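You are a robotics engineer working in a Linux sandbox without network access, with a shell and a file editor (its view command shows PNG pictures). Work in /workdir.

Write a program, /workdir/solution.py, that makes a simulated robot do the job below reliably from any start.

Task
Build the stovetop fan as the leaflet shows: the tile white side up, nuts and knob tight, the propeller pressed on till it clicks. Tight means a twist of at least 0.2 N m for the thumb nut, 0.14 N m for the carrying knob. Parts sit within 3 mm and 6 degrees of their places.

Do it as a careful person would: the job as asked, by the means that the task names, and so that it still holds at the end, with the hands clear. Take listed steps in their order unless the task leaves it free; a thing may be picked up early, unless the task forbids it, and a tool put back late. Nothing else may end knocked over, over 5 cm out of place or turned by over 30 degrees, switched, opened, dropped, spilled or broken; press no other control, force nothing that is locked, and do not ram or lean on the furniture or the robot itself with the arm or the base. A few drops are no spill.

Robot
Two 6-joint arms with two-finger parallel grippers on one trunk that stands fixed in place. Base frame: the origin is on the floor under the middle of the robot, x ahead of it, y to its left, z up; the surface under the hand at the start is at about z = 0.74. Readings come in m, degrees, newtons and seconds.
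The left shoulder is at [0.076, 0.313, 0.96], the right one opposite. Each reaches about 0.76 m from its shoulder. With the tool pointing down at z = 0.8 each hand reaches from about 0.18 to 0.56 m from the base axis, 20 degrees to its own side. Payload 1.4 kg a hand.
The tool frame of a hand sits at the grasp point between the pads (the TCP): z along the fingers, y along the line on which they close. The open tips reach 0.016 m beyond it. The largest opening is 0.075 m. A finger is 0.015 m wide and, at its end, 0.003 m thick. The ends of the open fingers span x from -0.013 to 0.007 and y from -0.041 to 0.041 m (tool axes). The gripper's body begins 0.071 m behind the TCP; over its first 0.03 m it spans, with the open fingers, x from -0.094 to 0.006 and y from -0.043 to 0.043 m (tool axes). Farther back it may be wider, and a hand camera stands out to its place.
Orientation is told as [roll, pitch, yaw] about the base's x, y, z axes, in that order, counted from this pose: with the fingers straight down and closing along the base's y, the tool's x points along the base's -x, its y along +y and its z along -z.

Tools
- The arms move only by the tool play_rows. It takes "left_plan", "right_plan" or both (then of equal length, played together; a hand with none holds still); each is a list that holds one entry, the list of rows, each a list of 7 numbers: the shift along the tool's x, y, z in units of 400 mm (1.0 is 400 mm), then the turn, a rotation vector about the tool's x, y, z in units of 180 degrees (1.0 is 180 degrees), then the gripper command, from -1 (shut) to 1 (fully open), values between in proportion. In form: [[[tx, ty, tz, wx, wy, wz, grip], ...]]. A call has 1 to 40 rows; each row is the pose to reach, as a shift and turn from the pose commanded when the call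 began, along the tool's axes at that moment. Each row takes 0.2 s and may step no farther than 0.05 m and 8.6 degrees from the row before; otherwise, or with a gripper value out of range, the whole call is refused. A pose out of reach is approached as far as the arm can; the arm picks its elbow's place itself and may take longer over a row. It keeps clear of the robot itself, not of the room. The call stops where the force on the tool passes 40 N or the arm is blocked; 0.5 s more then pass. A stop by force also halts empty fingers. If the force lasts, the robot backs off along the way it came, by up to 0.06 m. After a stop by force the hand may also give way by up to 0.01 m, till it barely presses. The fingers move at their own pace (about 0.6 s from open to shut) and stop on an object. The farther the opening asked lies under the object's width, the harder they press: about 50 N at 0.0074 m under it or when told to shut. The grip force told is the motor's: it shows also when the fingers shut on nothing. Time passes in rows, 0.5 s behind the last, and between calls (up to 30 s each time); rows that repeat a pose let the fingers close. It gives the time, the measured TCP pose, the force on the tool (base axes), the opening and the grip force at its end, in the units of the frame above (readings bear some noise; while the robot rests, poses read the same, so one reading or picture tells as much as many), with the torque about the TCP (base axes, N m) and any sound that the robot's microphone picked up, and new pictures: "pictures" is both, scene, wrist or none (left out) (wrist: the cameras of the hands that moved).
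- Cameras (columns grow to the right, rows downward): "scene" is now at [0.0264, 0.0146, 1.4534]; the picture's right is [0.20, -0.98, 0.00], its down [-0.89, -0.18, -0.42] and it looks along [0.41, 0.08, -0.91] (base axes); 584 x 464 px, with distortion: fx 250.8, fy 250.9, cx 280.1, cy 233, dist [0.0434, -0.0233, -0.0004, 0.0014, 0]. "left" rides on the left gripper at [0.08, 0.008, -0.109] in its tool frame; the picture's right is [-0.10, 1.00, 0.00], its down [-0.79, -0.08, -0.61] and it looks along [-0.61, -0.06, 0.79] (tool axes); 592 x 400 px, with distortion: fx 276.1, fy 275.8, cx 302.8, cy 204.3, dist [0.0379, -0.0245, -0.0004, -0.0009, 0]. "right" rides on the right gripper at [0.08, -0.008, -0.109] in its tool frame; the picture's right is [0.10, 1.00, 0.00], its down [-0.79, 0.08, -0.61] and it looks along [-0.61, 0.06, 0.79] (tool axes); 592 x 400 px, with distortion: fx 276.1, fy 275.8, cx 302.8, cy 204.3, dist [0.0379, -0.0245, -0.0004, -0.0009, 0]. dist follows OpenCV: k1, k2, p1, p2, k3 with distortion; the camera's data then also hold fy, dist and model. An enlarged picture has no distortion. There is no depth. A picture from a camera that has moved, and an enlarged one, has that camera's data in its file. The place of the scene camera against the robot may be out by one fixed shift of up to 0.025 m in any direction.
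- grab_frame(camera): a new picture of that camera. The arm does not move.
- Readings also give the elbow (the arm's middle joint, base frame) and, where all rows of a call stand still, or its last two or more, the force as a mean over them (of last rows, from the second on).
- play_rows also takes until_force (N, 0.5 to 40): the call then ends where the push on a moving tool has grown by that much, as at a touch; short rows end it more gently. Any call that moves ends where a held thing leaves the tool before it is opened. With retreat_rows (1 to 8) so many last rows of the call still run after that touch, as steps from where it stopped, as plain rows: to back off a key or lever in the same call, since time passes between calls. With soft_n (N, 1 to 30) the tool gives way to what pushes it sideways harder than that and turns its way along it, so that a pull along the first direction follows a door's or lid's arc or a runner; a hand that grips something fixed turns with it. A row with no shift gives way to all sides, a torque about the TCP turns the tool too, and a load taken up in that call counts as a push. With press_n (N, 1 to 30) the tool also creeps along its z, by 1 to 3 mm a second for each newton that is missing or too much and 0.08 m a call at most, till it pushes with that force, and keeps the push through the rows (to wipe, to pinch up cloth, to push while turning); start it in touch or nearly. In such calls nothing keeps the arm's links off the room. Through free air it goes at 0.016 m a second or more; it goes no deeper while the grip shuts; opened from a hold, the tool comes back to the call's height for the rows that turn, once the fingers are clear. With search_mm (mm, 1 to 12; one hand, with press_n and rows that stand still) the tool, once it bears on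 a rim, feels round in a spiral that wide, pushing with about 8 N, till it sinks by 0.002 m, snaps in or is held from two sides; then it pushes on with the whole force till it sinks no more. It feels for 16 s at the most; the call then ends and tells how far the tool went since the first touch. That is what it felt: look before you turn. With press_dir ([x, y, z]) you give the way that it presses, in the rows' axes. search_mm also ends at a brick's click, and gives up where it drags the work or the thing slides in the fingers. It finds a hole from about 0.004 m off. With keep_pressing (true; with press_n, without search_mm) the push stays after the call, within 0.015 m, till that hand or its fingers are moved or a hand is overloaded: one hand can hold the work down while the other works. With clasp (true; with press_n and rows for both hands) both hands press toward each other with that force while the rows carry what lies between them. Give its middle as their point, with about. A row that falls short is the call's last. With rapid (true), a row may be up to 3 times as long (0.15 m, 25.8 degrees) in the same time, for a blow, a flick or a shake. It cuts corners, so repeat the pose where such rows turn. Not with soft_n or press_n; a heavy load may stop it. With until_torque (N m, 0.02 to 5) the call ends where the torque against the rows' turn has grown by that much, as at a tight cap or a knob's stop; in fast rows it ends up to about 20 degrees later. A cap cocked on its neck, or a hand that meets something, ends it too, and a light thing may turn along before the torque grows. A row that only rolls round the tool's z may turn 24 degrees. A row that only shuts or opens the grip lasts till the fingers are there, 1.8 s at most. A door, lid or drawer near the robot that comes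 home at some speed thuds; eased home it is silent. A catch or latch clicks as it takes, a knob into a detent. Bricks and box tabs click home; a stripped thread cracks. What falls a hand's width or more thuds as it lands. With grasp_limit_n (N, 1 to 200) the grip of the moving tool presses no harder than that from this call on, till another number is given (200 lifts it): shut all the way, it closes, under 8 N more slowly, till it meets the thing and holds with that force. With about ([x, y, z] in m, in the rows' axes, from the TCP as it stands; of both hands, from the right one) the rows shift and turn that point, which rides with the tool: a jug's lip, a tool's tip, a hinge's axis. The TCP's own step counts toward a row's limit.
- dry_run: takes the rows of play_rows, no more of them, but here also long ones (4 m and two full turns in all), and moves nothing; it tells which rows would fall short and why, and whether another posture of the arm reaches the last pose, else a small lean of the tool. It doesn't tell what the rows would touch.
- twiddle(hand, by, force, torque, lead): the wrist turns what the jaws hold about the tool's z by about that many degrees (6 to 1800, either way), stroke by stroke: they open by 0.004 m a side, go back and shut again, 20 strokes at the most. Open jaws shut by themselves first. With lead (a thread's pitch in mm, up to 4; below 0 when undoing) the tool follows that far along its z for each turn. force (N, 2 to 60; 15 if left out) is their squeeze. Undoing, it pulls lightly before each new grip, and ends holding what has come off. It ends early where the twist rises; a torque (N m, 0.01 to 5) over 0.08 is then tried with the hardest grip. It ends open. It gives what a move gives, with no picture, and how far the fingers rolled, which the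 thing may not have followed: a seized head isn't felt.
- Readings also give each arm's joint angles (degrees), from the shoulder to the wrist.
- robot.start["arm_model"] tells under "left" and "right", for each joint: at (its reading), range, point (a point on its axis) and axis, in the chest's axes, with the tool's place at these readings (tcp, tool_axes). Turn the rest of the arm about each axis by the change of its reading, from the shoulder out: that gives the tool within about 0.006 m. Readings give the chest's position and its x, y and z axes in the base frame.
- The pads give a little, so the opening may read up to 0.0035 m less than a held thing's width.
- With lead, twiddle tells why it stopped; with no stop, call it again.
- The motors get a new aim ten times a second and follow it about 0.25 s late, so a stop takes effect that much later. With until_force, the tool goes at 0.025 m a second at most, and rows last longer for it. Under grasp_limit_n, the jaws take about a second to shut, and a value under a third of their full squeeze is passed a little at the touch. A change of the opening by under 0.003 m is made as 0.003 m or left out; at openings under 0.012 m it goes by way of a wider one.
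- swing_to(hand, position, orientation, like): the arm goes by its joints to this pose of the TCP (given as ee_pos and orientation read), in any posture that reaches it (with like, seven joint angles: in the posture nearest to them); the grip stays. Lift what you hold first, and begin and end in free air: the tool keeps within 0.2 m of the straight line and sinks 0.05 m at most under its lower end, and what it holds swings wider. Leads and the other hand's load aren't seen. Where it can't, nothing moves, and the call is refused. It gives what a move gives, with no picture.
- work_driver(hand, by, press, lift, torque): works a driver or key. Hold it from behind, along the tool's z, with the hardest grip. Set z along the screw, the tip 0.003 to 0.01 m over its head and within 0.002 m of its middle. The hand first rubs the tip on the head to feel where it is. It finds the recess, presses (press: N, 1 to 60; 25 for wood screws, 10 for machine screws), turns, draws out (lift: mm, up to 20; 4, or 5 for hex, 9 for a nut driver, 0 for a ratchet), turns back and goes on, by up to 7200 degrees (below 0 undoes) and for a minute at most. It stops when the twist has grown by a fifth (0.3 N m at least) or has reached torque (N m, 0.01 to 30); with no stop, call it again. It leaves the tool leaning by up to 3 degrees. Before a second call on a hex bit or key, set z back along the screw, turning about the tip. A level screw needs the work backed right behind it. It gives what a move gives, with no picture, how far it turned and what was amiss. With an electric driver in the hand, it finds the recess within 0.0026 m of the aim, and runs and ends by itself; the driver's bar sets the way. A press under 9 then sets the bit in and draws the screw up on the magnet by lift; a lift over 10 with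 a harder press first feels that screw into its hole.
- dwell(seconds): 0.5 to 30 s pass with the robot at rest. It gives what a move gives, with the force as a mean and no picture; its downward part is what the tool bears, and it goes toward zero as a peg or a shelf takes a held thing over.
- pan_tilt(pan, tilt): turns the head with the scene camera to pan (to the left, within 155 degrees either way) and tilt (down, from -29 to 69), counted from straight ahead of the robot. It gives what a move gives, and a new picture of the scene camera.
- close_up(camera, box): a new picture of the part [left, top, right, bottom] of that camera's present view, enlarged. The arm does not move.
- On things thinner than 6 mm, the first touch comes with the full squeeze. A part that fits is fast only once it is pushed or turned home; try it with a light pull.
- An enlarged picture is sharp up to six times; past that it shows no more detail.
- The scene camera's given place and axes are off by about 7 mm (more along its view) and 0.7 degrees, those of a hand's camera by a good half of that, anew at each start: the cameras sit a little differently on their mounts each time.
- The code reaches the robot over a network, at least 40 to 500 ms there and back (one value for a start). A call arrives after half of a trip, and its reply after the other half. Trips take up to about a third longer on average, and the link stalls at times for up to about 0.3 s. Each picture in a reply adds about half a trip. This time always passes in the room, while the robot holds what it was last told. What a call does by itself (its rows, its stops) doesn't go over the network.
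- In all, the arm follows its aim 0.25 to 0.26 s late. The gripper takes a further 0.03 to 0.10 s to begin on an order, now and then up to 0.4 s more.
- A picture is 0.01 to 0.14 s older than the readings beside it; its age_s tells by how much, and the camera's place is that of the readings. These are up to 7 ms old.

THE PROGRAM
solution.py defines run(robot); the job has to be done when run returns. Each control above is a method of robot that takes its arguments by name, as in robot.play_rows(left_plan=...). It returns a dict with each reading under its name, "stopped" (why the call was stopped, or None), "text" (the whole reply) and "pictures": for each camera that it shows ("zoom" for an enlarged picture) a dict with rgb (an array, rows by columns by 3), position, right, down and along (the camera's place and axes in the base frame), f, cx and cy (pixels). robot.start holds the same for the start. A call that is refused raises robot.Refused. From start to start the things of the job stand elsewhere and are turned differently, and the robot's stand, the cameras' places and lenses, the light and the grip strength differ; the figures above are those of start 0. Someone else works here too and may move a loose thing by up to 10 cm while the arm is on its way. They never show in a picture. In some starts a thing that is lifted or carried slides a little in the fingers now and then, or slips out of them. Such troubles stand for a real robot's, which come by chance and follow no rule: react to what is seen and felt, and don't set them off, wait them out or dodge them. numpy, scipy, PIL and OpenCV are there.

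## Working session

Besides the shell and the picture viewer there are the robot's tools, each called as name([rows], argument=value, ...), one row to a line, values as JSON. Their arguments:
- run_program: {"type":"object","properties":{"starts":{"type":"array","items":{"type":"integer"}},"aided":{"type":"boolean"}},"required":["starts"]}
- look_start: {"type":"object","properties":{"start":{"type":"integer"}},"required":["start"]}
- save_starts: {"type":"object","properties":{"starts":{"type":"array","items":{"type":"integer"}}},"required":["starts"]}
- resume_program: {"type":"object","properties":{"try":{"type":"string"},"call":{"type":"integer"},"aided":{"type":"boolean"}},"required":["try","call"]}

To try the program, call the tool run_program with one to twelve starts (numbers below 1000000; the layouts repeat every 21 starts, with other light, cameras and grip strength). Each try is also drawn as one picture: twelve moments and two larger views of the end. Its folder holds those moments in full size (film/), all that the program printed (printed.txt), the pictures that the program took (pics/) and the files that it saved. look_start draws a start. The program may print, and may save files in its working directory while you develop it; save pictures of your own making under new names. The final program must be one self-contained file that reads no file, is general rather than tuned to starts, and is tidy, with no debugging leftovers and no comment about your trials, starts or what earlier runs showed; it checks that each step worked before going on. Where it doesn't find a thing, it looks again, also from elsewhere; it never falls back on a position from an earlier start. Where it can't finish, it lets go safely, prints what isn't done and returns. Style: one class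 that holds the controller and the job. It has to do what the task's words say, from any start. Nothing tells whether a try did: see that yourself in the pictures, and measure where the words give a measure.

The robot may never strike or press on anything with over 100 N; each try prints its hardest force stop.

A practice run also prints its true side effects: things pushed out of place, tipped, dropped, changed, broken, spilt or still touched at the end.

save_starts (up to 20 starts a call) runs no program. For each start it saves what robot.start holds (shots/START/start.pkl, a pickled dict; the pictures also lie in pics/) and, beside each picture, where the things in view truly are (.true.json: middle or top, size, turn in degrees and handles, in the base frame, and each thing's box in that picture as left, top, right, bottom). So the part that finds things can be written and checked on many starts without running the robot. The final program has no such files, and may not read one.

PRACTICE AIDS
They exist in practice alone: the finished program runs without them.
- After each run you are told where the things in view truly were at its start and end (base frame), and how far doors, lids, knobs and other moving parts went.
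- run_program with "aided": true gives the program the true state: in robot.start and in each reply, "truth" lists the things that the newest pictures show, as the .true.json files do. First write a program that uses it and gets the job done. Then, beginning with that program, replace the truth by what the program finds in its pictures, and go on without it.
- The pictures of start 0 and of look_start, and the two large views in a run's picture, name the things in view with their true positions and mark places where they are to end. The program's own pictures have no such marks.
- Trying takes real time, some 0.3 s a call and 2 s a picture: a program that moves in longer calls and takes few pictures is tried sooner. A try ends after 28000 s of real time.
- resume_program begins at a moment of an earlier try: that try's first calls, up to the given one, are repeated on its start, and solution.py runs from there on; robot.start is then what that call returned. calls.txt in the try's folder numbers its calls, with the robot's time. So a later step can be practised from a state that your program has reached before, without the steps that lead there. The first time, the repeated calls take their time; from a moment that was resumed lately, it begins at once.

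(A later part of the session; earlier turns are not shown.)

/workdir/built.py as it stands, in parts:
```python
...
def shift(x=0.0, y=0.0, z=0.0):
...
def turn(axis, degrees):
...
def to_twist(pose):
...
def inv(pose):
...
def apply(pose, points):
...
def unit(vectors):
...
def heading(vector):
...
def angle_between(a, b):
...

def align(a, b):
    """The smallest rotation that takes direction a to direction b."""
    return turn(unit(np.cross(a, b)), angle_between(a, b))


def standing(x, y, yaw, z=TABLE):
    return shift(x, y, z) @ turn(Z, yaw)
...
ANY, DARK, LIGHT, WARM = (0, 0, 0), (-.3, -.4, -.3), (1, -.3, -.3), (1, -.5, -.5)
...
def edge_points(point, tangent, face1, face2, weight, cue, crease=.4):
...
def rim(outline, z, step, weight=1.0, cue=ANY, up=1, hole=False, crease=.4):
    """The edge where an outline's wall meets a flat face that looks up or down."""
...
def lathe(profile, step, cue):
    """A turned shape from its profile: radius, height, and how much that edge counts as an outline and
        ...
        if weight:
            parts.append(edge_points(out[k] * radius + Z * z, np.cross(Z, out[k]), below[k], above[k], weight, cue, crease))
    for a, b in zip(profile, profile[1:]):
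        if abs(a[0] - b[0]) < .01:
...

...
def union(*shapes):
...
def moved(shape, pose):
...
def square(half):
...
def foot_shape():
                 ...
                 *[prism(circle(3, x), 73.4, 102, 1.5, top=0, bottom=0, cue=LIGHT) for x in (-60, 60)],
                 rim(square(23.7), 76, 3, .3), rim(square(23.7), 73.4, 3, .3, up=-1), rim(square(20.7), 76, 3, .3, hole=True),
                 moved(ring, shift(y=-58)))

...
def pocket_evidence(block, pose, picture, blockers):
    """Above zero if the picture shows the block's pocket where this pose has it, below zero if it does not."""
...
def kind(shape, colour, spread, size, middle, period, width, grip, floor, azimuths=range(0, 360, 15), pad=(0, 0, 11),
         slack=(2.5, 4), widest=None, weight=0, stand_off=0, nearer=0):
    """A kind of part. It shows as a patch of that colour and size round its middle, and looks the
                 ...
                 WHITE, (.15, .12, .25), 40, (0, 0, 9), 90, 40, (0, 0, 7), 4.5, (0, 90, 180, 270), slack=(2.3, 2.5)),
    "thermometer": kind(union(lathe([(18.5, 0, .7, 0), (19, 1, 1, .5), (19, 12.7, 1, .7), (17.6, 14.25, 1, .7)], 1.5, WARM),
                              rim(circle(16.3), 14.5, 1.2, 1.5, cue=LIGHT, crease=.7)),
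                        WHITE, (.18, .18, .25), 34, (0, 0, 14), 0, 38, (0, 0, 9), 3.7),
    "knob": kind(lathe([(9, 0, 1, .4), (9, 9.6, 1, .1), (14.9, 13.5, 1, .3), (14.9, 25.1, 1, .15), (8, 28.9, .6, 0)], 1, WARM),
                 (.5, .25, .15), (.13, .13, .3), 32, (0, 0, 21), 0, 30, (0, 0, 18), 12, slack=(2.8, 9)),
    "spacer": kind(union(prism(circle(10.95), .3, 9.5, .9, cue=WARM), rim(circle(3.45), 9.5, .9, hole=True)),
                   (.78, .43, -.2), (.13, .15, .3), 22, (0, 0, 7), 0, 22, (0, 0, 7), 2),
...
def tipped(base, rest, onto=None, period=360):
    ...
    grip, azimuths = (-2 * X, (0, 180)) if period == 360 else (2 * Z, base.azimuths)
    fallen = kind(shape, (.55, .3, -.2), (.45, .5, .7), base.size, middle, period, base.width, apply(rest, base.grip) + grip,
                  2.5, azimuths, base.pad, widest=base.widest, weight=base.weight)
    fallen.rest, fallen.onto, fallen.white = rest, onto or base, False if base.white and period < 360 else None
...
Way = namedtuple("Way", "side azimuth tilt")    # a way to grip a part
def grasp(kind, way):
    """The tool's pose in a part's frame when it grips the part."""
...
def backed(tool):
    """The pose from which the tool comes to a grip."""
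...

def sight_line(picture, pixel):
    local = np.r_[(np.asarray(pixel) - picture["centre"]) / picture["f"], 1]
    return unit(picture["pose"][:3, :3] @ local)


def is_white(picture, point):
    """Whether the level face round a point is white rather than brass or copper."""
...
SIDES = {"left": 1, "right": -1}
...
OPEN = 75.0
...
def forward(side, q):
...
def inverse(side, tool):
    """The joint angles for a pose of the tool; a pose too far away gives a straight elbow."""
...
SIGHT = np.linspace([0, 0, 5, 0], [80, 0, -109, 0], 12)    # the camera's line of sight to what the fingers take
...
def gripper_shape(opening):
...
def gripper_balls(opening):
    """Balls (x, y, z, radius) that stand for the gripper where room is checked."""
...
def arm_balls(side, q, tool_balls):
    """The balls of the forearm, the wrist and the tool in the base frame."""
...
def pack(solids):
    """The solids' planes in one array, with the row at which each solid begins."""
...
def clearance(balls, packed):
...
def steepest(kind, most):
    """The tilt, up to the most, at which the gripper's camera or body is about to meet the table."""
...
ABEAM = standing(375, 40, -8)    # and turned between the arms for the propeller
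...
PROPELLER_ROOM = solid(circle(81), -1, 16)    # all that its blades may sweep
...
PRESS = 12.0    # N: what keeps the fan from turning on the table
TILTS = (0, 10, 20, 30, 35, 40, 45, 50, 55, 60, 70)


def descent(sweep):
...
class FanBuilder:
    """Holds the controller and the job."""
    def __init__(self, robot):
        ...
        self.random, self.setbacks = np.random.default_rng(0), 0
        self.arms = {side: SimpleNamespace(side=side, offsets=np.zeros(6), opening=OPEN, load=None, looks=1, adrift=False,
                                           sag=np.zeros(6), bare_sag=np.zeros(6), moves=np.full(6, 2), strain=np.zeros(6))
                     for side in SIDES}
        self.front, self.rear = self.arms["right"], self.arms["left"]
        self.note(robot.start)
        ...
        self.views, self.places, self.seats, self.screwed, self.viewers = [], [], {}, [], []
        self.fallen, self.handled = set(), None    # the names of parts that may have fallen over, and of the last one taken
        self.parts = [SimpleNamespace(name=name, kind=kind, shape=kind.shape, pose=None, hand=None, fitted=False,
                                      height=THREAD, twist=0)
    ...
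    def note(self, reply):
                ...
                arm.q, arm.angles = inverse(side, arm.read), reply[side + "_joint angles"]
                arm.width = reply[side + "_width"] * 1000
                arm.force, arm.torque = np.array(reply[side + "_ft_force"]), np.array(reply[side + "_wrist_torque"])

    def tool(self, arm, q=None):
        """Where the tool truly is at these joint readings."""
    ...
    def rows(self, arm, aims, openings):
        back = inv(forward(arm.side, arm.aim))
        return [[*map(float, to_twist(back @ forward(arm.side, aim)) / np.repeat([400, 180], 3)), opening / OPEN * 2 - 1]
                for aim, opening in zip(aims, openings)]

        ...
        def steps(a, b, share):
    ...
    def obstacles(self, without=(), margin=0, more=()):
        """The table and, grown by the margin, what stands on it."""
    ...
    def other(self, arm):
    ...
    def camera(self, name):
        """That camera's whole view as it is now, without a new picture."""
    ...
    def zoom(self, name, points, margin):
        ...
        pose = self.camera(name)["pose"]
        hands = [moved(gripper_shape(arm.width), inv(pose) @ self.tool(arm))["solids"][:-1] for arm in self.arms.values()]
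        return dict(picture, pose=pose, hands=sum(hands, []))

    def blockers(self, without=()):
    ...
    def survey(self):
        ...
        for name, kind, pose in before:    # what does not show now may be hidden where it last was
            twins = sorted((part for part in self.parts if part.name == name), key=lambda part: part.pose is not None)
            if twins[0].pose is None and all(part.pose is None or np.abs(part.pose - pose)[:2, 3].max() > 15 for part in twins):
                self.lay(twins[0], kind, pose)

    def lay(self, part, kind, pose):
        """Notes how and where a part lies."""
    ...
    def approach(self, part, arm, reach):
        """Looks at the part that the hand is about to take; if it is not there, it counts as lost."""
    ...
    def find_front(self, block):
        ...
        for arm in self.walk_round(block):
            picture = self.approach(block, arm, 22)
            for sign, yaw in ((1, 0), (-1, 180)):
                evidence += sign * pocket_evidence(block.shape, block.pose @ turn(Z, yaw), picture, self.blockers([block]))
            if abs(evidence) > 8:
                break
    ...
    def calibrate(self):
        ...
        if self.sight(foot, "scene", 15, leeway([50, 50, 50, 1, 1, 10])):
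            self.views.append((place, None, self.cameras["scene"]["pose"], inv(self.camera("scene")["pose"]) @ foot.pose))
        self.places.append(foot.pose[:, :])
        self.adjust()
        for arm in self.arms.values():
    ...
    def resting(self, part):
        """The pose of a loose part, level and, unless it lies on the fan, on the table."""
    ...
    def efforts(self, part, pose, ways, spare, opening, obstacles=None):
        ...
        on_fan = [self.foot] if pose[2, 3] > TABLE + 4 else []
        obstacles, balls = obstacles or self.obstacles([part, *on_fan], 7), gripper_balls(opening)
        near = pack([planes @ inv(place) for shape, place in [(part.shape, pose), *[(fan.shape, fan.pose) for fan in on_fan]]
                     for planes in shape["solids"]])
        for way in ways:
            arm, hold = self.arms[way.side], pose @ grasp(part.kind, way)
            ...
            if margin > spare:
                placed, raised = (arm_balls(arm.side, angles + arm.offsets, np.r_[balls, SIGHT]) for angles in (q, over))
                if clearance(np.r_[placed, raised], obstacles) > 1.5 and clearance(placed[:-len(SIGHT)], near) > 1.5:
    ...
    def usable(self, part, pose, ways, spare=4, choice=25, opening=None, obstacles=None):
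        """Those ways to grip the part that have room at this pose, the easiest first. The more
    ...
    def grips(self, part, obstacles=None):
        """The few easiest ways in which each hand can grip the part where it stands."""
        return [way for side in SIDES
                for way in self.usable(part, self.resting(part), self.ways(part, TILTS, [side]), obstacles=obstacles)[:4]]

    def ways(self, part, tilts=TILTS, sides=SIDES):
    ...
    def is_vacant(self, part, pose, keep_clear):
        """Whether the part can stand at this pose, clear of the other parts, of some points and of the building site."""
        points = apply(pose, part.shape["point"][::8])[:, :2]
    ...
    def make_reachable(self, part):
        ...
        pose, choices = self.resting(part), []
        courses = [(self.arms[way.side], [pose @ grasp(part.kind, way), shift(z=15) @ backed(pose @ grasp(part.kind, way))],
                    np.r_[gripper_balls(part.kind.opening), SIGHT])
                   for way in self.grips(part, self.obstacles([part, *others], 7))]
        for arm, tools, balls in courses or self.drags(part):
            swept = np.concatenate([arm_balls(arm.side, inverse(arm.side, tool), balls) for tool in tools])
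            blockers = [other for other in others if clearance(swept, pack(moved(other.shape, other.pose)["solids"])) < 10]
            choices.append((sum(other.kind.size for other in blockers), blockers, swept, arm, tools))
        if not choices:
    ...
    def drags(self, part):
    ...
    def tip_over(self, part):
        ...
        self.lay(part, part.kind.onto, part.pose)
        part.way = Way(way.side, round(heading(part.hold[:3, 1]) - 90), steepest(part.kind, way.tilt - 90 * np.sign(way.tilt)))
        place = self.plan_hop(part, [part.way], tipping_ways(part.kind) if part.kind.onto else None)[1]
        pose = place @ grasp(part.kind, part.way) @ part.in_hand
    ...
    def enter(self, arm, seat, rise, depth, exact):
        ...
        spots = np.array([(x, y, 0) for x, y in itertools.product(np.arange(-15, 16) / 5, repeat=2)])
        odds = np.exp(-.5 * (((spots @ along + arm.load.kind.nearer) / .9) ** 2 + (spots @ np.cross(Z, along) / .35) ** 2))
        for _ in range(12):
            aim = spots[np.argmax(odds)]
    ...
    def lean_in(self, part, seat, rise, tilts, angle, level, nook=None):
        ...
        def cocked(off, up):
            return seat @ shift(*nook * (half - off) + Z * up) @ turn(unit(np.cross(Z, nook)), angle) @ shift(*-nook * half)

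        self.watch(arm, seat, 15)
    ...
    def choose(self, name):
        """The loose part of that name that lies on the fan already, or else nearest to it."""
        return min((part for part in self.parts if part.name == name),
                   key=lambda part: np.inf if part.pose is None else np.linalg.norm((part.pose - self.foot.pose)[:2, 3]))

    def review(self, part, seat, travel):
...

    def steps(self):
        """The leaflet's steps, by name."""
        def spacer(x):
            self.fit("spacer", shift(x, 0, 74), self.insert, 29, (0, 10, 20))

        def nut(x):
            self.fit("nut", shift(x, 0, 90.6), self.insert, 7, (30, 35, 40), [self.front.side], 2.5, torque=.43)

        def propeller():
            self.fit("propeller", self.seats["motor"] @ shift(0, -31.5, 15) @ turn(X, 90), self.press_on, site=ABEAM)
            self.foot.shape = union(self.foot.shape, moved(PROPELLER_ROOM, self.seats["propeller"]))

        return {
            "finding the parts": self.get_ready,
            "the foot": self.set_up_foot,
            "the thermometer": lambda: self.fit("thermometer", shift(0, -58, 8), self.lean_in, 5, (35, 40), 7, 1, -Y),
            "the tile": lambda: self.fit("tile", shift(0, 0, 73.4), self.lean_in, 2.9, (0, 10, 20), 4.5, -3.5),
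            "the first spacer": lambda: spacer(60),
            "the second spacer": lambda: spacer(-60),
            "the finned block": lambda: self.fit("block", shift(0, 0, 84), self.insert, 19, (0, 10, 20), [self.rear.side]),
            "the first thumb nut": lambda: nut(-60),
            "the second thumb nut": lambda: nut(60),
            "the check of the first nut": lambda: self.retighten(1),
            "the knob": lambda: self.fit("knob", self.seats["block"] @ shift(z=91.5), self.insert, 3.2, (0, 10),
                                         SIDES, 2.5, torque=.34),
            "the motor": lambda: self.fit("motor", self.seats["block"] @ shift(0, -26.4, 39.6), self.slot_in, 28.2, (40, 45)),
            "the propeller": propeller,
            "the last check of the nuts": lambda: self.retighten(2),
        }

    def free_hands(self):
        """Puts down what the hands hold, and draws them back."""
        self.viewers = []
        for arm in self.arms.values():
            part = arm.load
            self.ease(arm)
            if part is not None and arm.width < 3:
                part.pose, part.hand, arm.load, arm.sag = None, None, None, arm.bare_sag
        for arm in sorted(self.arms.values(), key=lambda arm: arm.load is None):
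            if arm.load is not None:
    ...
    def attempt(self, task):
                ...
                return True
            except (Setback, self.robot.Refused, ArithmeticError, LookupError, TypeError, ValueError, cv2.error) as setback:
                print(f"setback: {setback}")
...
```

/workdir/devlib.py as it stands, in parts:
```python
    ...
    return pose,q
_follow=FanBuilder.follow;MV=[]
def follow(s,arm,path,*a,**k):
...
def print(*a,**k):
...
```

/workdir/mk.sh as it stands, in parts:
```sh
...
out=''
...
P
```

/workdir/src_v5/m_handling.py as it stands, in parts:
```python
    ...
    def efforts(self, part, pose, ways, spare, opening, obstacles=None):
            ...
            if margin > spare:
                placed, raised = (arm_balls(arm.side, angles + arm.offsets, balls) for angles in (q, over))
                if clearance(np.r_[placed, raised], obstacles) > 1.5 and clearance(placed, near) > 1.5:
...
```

```bash
cd /workdir; python3 - <<'E'
import re,ast
s=open('built.py').read()
print(len(s.splitlines()),'lines')
for i,l in enumerate(s.splitlines(),1):
    if len(l)>120: print(i,len(l),l.strip()[:90])
t=ast.parse(s)
names=[n.name for n in ast.walk(t) if isinstance(n,(ast.FunctionDef,ast.ClassDef))]+[x.id for n in t.body if isinstance(n,ast.Assign) for tt in n.targets for x in ast.walk(tt) if isinstance(x,ast.Name)]
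for n in names:
    if len(re.findall(r'\b'+n+r'\b',s))<2: print('unused',n)
for f in ast.walk(t):
    if isinstance(f,ast.FunctionDef):
        used={x.id for x in ast.walk(f) if isinstance(x,ast.Name) and isinstance(x.ctx,ast.Load)}
        for a in f.args.args+[x for x in (f.args.vararg,f.args.kwarg) if x]:
            if a.arg not in used: print('arg',f.name,a.arg)
        for x in ast.walk(f):
            if isinstance(x,ast.Name) and isinstance(x.ctx,ast.Store) and x.id not in used and x.id!='_': print('var',f.name,x.id)
attrs={x.attr for x in ast.walk(t) if isinstance(x,ast.Attribute) and isinstance(x.ctx,ast.Load)}
for x in ast.walk(t):
    if isinstance(x,ast.Attribute) and isinstance(x.ctx,ast.Store) and x.attr not in attrs: print('attr',x.attr)
    if isinstance(x,ast.Call) and getattr(x.func,'id','')=='SimpleNamespace':
        for k in x.keywords:
            if k.arg not in attrs: print('field',k.arg)
E
cat dev_a.py; sed -n 150,200p devlib.py
```

```text
2139 lines
182 124 parts.append(edge_points(out[k] * radius + Z * z, np.cross(Z, out[k]), below[k], above[k],
245 126 rim(square(23.7), 76, 3, .3), rim(square(23.7), 73.4, 3, .3, up=-1), rim(square(20.7), 76,
315 124 "thermometer": kind(union(lathe([(18.5, 0, .7, 0), (19, 1, 1, .5), (19, 12.7, 1, .7), (17.
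318 127 "knob": kind(lathe([(9, 0, 1, .4), (9, 9.6, 1, .1), (14.9, 13.5, 1, .3), (14.9, 25.1, 1, .
336 125 fallen = kind(shape, (.55, .3, -.2), (.45, .5, .7), base.size, middle, period, base.width,
834 122 self.arms = {side: SimpleNamespace(side=side, offsets=np.zeros(6), opening=OPEN, load=None
835 122 sag=np.zeros(6), bare_sag=np.zeros(6), moves=np.full(6, 2), strain=np.zeros(6))
846 124 self.fallen, self.handled = set(), None    # the names of parts that may have fallen over,
879 121 return [[*map(float, to_twist(back @ forward(arm.side, aim)) / np.repeat([400, 180], 3)), 
1080 122 hands = [moved(gripper_shape(arm.width), inv(pose) @ self.tool(arm))["solids"][:-1] for ar
1147 128 if twins[0].pose is None and all(part.pose is None or np.abs(part.pose - pose)[:2, 3].max(
1253 123 evidence += sign * pocket_evidence(block.shape, block.pose @ turn(Z, yaw), picture, self.b
1275 122 self.views.append((place, None, self.cameras["scene"]["pose"], inv(self.camera("scene")["p
1325 125 near = pack([planes @ inv(place) for shape, place in [(part.shape, pose), *[(fan.shape, fa
1335 121 placed, raised = (arm_balls(arm.side, angles + arm.offsets, np.r_[balls, SIGHT]) for angle
1349 122 for way in self.usable(part, self.resting(part), self.ways(part, TILTS, [side]), obstacles
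1363 121 """Whether the part can stand at this pose, clear of the other parts, of some points and o
1412 124 courses = [(self.arms[way.side], [pose @ grasp(part.kind, way), shift(z=15) @ backed(pose 
1417 123 blockers = [other for other in others if clearance(swept, pack(moved(other.shape, other.po
1467 127 part.way = Way(way.side, round(heading(part.hold[:3, 1]) - 90), steepest(part.kind, way.ti
1682 123 odds = np.exp(-.5 * (((spots @ along + arm.load.kind.nearer) / .9) ** 2 + (spots @ np.cros
1699 124 return seat @ shift(*nook * (half - off) + Z * up) @ turn(unit(np.cross(Z, nook)), angle) 
2025 121 key=lambda part: np.inf if part.pose is None else np.linalg.norm((part.pose - self.foot.po
2079 123 "the finned block": lambda: self.fit("block", shift(0, 0, 84), self.insert, 19, (0, 10, 20
2085 126 "the motor": lambda: self.fit("motor", self.seats["block"] @ shift(0, -26.4, 39.6), self.s
2118 124 except (Setback, self.robot.Refused, ArithmeticError, LookupError, TypeError, ValueError, 
unused align
unused sight_line
unused __init__
arg tool self
arg joints self
arg rows self
arg balls self
arg lay self
arg ways self
attr force
@guarded
def run(robot):
    whole(begin(robot))
    F=truth_pose(foot);o=[]
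    for t in SPY.truth:
        c=apply(inv(F),np.array(t['centre'])*1000)
        if np.linalg.norm(c[:2])<100 and t is not foot: o.append(f"{t['name'].split()[-1][:5]} {c[0]:.0f},{c[1]:.0f},{c[2]:.0f} y{wrap(t['yaw']-foot['yaw']):.0f} t{t['tilt']}")
    L('TRUE',tag,foot['centre'],foot['yaw'],' | '.join(o))
def whole(b,first=0,last=99):
    import time
    steps=list(b.steps().items())
    for k,(name,step) in enumerate(steps):
        if not first<=k<=last: continue
        L('STEP',k,name,f'cpu {time.process_time():.0f}')
        ok=b.attempt(step)
        tru(b,name)
        if k==0 and ok: L('offsets',[a.offsets for a in b.arms.values()],[p.name for p in b.parts if p.pose is None])
        if not ok: print('FAILED',name);L('FAILED',name);break
        save(b,f's{k}')
    else: print('DONE');L('DONE',f'cpu {time.process_time():.0f}')
    if last==99: b.attempt(b.clear_away);tru(b,'end')
def knock(b,p,target):
    """dev only: tips an upright or lying part so that it lies as target"""
    import copy
    cur=p.kind
    # rotate cur's frame about Z so that a forward quarter turn gives target (up to yaw)
    for yaw in range(0,360,90):
        R=turn(Y,90)@turn(Z,yaw)@cur.rest@inv(target.rest)
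        if R[2,2]>.97: break
    else: raise Exception('no quarter turn')
    k=tipped(KINDS[p.name],turn(Z,yaw)@cur.rest,target,cur.period if cur.period<360 else 360)
    if cur.onto is None: k.floor=cur.floor
    b.lay(p,k,p.pose@cur.rest@inv(k.rest));b.tip_over(p)
```

```bash
cd /workdir; cat ed.py; python3 - <<'E'
from ed import *
sub('a','''def align(a, b):
    """The smallest rotation that takes direction a to direction b."""
    return turn(unit(np.cross(a, b)), angle_between(a, b))


''','')
sub('d','''def sight_line(picture, pixel):
    local = np.r_[(np.asarray(pixel) - picture["centre"]) / picture["f"], 1]
    return unit(picture["pose"][:3, :3] @ local)


''','')
sub('b','''            parts.append(edge_points(out[k] * radius + Z * z, np.cross(Z, out[k]), below[k], above[k], weight, cue, crease))
''','''            parts.append(edge_points(out[k] * radius + Z * z, np.cross(Z, out[k]), below[k], above[k],
                                     weight, cue, crease))
''')
sub('c','''                 rim(square(23.7), 76, 3, .3), rim(square(23.7), 73.4, 3, .3, up=-1), rim(square(20.7), 76, 3, .3, hole=True),
                 moved(ring, shift(y=-58)))''','''                 rim(square(23.7), 76, 3, .3), rim(square(23.7), 73.4, 3, .3, up=-1),
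                 rim(square(20.7), 76, 3, .3, hole=True), moved(ring, shift(y=-58)))''')
sub('c','''    "thermometer": kind(union(lathe([(18.5, 0, .7, 0), (19, 1, 1, .5), (19, 12.7, 1, .7), (17.6, 14.25, 1, .7)], 1.5, WARM),
''','''    "thermometer": kind(union(lathe([(18.5, 0, .7, 0), (19, 1, 1, .5), (19, 12.7, 1, .7), (17.6, 14.25, 1, .7)],
                                    1.5, WARM),
''')
sub('c','''    "knob": kind(lathe([(9, 0, 1, .4), (9, 9.6, 1, .1), (14.9, 13.5, 1, .3), (14.9, 25.1, 1, .15), (8, 28.9, .6, 0)], 1, WARM),
''','''    "knob": kind(lathe([(9, 0, 1, .4), (9, 9.6, 1, .1), (14.9, 13.5, 1, .3), (14.9, 25.1, 1, .15), (8, 28.9, .6, 0)],
                       1, WARM),
''')
sub('c','''    fallen = kind(shape, (.55, .3, -.2), (.45, .5, .7), base.size, middle, period, base.width, apply(rest, base.grip) + grip,
                  2.5, azimuths, base.pad, widest=base.widest, weight=base.weight)''','''    fallen = kind(shape, (.55, .3, -.2), (.45, .5, .7), base.size, middle, period, base.width,
                  apply(rest, base.grip) + grip, 2.5, azimuths, base.pad, widest=base.widest, weight=base.weight)''')
sub('k','''        self.arms = {side: SimpleNamespace(side=side, offsets=np.zeros(6), opening=OPEN, load=None, looks=1, adrift=False,
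                                           sag=np.zeros(6), bare_sag=np.zeros(6), moves=np.full(6, 2), strain=np.zeros(6))
                     for side in SIDES}
''','''        self.arms = {side: SimpleNamespace(side=side, offsets=np.zeros(6), opening=OPEN, load=None, looks=1,
                                           sag=np.zeros(6), bare_sag=np.zeros(6), moves=np.full(6, 2),
                                           strain=np.zeros(6), adrift=False) for side in SIDES}
''')
sub('k','''        self.fallen, self.handled = set(), None    # the names of parts that may have fallen over, and of the last one taken
''','''        self.fallen, self.handled = set(), None    # names: of the parts that may have fallen, of the last one taken
''')
sub('k','''                arm.width = reply[side + "_width"] * 1000
                arm.force, arm.torque = np.array(reply[side + "_ft_force"]), np.array(reply[side + "_wrist_torque"])
''','''                arm.width, arm.torque = reply[side + "_width"] * 1000, np.array(reply[side + "_wrist_torque"])
''')
sub('k','''        back = inv(forward(arm.side, arm.aim))
        return [[*map(float, to_twist(back @ forward(arm.side, aim)) / np.repeat([400, 180], 3)), opening / OPEN * 2 - 1]
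''','''        back, units = inv(forward(arm.side, arm.aim)), np.repeat([400, 180], 3)
        return [[*map(float, to_twist(back @ forward(arm.side, aim)) / units), opening / OPEN * 2 - 1]
''')
sub('l','''        hands = [moved(gripper_shape(arm.width), inv(pose) @ self.tool(arm))["solids"][:-1] for arm in self.arms.values()]
        return dict(picture, pose=pose, hands=sum(hands, []))
''','''        hands = [moved(gripper_shape(arm.width), inv(pose) @ self.tool(arm)) for arm in self.arms.values()]
        return dict(picture, pose=pose, hands=[planes for hand in hands for planes in hand["solids"][:-1]])
''')
sub('l','''            twins = sorted((part for part in self.parts if part.name == name), key=lambda part: part.pose is not None)
            if twins[0].pose is None and all(part.pose is None or np.abs(part.pose - pose)[:2, 3].max() > 15 for part in twins):
                self.lay(twins[0], kind, pose)
''','''            unseen = [part for part in self.parts if part.name == name and part.pose is None]
            seen = [part for part in self.parts if part.name == name and part.pose is not None]
            if unseen and all(np.abs(part.pose - pose)[:2, 3].max() > 15 for part in seen):
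                self.lay(unseen[0], kind, pose)
''')
sub('l','''            picture = self.approach(block, arm, 22)
            for sign, yaw in ((1, 0), (-1, 180)):
                evidence += sign * pocket_evidence(block.shape, block.pose @ turn(Z, yaw), picture, self.blockers([block]))
''','''            picture, blockers = self.approach(block, arm, 22), self.blockers([block])
            for sign, yaw in ((1, 0), (-1, 180)):
                evidence += sign * pocket_evidence(block.shape, block.pose @ turn(Z, yaw), picture, blockers)
''')
sub('l','''            self.views.append((place, None, self.cameras["scene"]["pose"], inv(self.camera("scene")["pose"]) @ foot.pose))
        self.places.append(foot.pose[:, :])
''','''            seen = inv(self.camera("scene")["pose"]) @ foot.pose
            self.views.append((place, None, self.cameras["scene"]["pose"], seen))
        self.places.append(foot.pose)
''')
sub('m','''        near = pack([planes @ inv(place) for shape, place in [(part.shape, pose), *[(fan.shape, fan.pose) for fan in on_fan]]
                     for planes in shape["solids"]])
''','''        close = [(part.shape, pose), *[(fan.shape, fan.pose) for fan in on_fan]]
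        near = pack([planes @ inv(place) for shape, place in close for planes in shape["solids"]])
''')
sub('m','''        obstacles, balls = obstacles or self.obstacles([part, *on_fan], 7), gripper_balls(opening)
''','''        obstacles, balls = obstacles or self.obstacles([part, *on_fan], 7), np.r_[gripper_balls(opening), SIGHT]
''')
sub('m','''(arm_balls(arm.side, angles + arm.offsets, np.r_[balls, SIGHT]) for angles in (q, over))''','''(arm_balls(arm.side, angles + arm.offsets, balls) for angles in (q, over))''')
sub('m','''        return [way for side in SIDES
                for way in self.usable(part, self.resting(part), self.ways(part, TILTS, [side]), obstacles=obstacles)[:4]]
''','''        pose = self.resting(part)
        return [way for side in SIDES
                for way in self.usable(part, pose, self.ways(part, TILTS, [side]), obstacles=obstacles)[:4]]
''')
sub('m','''"""Whether the part can stand at this pose, clear of the other parts, of some points and of the building site."""''','''"""Whether the part can stand at this pose, clear of the other parts, some points and the building site."""''')
sub('m','''        courses = [(self.arms[way.side], [pose @ grasp(part.kind, way), shift(z=15) @ backed(pose @ grasp(part.kind, way))],
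                    np.r_[gripper_balls(part.kind.opening), SIGHT])
                   for way in self.grips(part, self.obstacles([part, *others], 7))]
        for arm, tools, balls in courses or self.drags(part):
            swept = np.concatenate([arm_balls(arm.side, inverse(arm.side, tool), balls) for tool in tools])
            blockers = [other for other in others if clearance(swept, pack(moved(other.shape, other.pose)["solids"])) < 10]
''','''        holds = [(self.arms[way.side], pose @ grasp(part.kind, way))
                 for way in self.grips(part, self.obstacles([part, *others], 7))]
        courses = [(arm, [hold, shift(z=15) @ backed(hold)], np.r_[gripper_balls(part.kind.opening), SIGHT])
                   for arm, hold in holds]
        for arm, tools, balls in courses or self.drags(part):
            swept = np.concatenate([arm_balls(arm.side, inverse(arm.side, tool), balls) for tool in tools])
            blockers = [other for other in others
                        if clearance(swept, pack(moved(other.shape, other.pose)["solids"])) < 10]
''')
sub('m','''        part.way = Way(way.side, round(heading(part.hold[:3, 1]) - 90), steepest(part.kind, way.tilt - 90 * np.sign(way.tilt)))
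''','''        tilt = steepest(part.kind, way.tilt - 90 * np.sign(way.tilt))
        part.way = Way(way.side, round(heading(part.hold[:3, 1]) - 90), tilt)
''')
sub('n','''        odds = np.exp(-.5 * (((spots @ along + arm.load.kind.nearer) / .9) ** 2 + (spots @ np.cross(Z, along) / .35) ** 2))
''','''        ahead, aside = spots @ along + arm.load.kind.nearer, spots @ np.cross(Z, along)
        odds = np.exp(-.5 * ((ahead / .9) ** 2 + (aside / .35) ** 2))
''')
sub('n','''            return seat @ shift(*nook * (half - off) + Z * up) @ turn(unit(np.cross(Z, nook)), angle) @ shift(*-nook * half)
''','''            edge = seat @ shift(*nook * (half - off) + Z * up)
            return edge @ turn(unit(np.cross(Z, nook)), angle) @ shift(*-nook * half)
''')
sub('p','''        return min((part for part in self.parts if part.name == name),
                   key=lambda part: np.inf if part.pose is None else np.linalg.norm((part.pose - self.foot.pose)[:2, 3]))
''','''        def distance(part):
            return np.inf if part.pose is None else np.linalg.norm((part.pose - self.foot.pose)[:2, 3])

        return min((part for part in self.parts if part.name == name), key=distance)
''')
import re
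s=open('src/p_job.py').read()
a=s.index('    def steps(self):');b=s.index('    def free_hands')
s=s[:a]+'''    def steps(self):
        """The leaflet's steps, by name."""
        def spacer(x):
            self.fit("spacer", shift(x, 0, 74), self.insert, 29, (0, 10, 20))

        def block():
            self.fit("block", shift(0, 0, 84), self.insert, 19, (0, 10, 20), [self.rear.side])

        def nut(x):
            self.fit("nut", shift(x, 0, 90.6), self.insert, 7, (30, 35, 40), [self.front.side], 2.5, torque=.43)

        def knob():
            self.fit("knob", self.seats["block"] @ shift(z=91.5), self.insert, 3.2, (0, 10), SIDES, 2.5, torque=.34)

        def motor():
            self.fit("motor", self.seats["block"] @ shift(0, -26.4, 39.6), self.slot_in, 28.2, (40, 45))

        def propeller():
            self.fit("propeller", self.seats["motor"] @ shift(0, -31.5, 15) @ turn(X, 90), self.press_on, site=ABEAM)
            self.foot.shape = union(self.foot.shape, moved(PROPELLER_ROOM, self.seats["propeller"]))

        return {
            "finding the parts": self.get_ready,
            "the foot": self.set_up_foot,
            "the thermometer": lambda: self.fit("thermometer", shift(0, -58, 8), self.lean_in, 5, (35, 40), 7, 1, -Y),
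            "the tile": lambda: self.fit("tile", shift(0, 0, 73.4), self.lean_in, 2.9, (0, 10, 20), 4.5, -3.5),
            "the first spacer": lambda: spacer(60),
            "the second spacer": lambda: spacer(-60),
            "the finned block": block,
            "the first thumb nut": lambda: nut(-60),
            "the second thumb nut": lambda: nut(60),
            "the check of the first nut": lambda: self.retighten(1),
            "the knob": knob,
            "the motor": motor,
            "the propeller": propeller,
            "the last check of the nuts": lambda: self.retighten(2),
        }

'''+s[b:]
s=s.replace('''            except (Setback, self.robot.Refused, ArithmeticError, LookupError, TypeError, ValueError, cv2.error) as setback:''','''            except (Setback, self.robot.Refused, *MISHAPS) as setback:''')
open('src/p_job.py','w').write(s)
sub('k','''TILTS = (0, 10, 20, 30, 35, 40, 45, 50, 55, 60, 70)
''','''TILTS = (0, 10, 20, 30, 35, 40, 45, 50, 55, 60, 70)
MISHAPS = (ArithmeticError, LookupError, TypeError, ValueError, cv2.error)    # what an odd picture may lead to
''')
s=open('devlib.py').read()
s=s.replace("_follow=FanBuilder.follow;MV=[]","""_note=FanBuilder.note
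def note(s,r):
    _note(s,r)
    for side,a in s.arms.items():
        if side+'_ft_force' in r: a.force=np.array(r[side+'_ft_force'])
FanBuilder.note=note
_follow=FanBuilder.follow;MV=[]""")
open('devlib.py','w').write(s)
E
./mk.sh; awk 'length>120{print NR": "length}' built.py; python3 -c "import built"; OMP_NUM_THREADS=1 python3 mock.py 0 2 16 19 | cut -c1-300
```

```text
def sub(f,a,b,c=1):
    f=f if '.' in f else next(__import__('glob').iglob(f'src/{f}_*.py'))
    s=open(f).read(); assert a in s,(f,a); open(f,'w').write(s.replace(a,b) if c==0 else s.replace(a,b,c))
def setfn(f,name,new):
    """replace the def called name (method or function) by new text"""
    import re
    f=f if '.' in f else next(__import__('glob').iglob(f'src/{f}_*.py'))
    s=open(f).read();m=re.search(r'^( *)def '+name+r'\(',s,re.M);assert m,(f,name);ind=m.group(1)
    e=re.search(r'\n+(?= {0,%d}\S)'%len(ind),s[m.end():]);end=m.end()+e.start() if e else len(s.rstrip('\n'))
    new=new.strip('\n')
    open(f,'w').write(s[:m.start()]+new+s[end:] if new else s[:m.start()].rstrip('\n')+s[end:])
2 r cpu30 gap(85, 'foot1') clip(0, 'tile3', 'withdraw') blo:l0/45 >(540,80) kno:l60/0 >(300,160) foo:r180/0 >(345,20) the:DRAG > the:l330/40 >(340,240) spa:l195/30 >(540,280)
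0 r cpu37 gap(82, 'foot1') clip(0, 'tile3', 'withdraw') mot:l90/0 >(420,120) nut:l200/20 >(420,-120) foo:r180/40 >(345,20) the:l45/45 >(540,80) kno:DRAG > kno:l105/50 >(540,440) mot:l90/0 >(420,160)
16 r cpu30 gap(90, 'block6') clip(0, 'tile3', 'withdraw') mot:r90/10 >(380,-120) foo:l0/0 >(345,20) the:l240/0 >(380,240) til:DRAG > til:l90/50 >(540,440) spa:l150/40 >(540,280) blo:l180/35 >(500,160) pro:r90/50 >(540,-320)
19 r cpu41 gap(87, 'block6') clip(0, 'tile3', 'withdraw') til:l90/20 >(460,-80) the:l135/0 >(380,160) nut:l100/0 >(460,200) foo:l0/35 >(345,20) blo:l90/30 >(540,360)
```

```bash
cd /workdir; rm -rf src_v8; cp -r src src_v8; ./mk.sh devlib.py dev_a.py; python3 -c "import solution"; df -h . | tail -1; du -sh runs
```

```text
/dev/vda        252G   23G   59G  29% /
21G	runs
```

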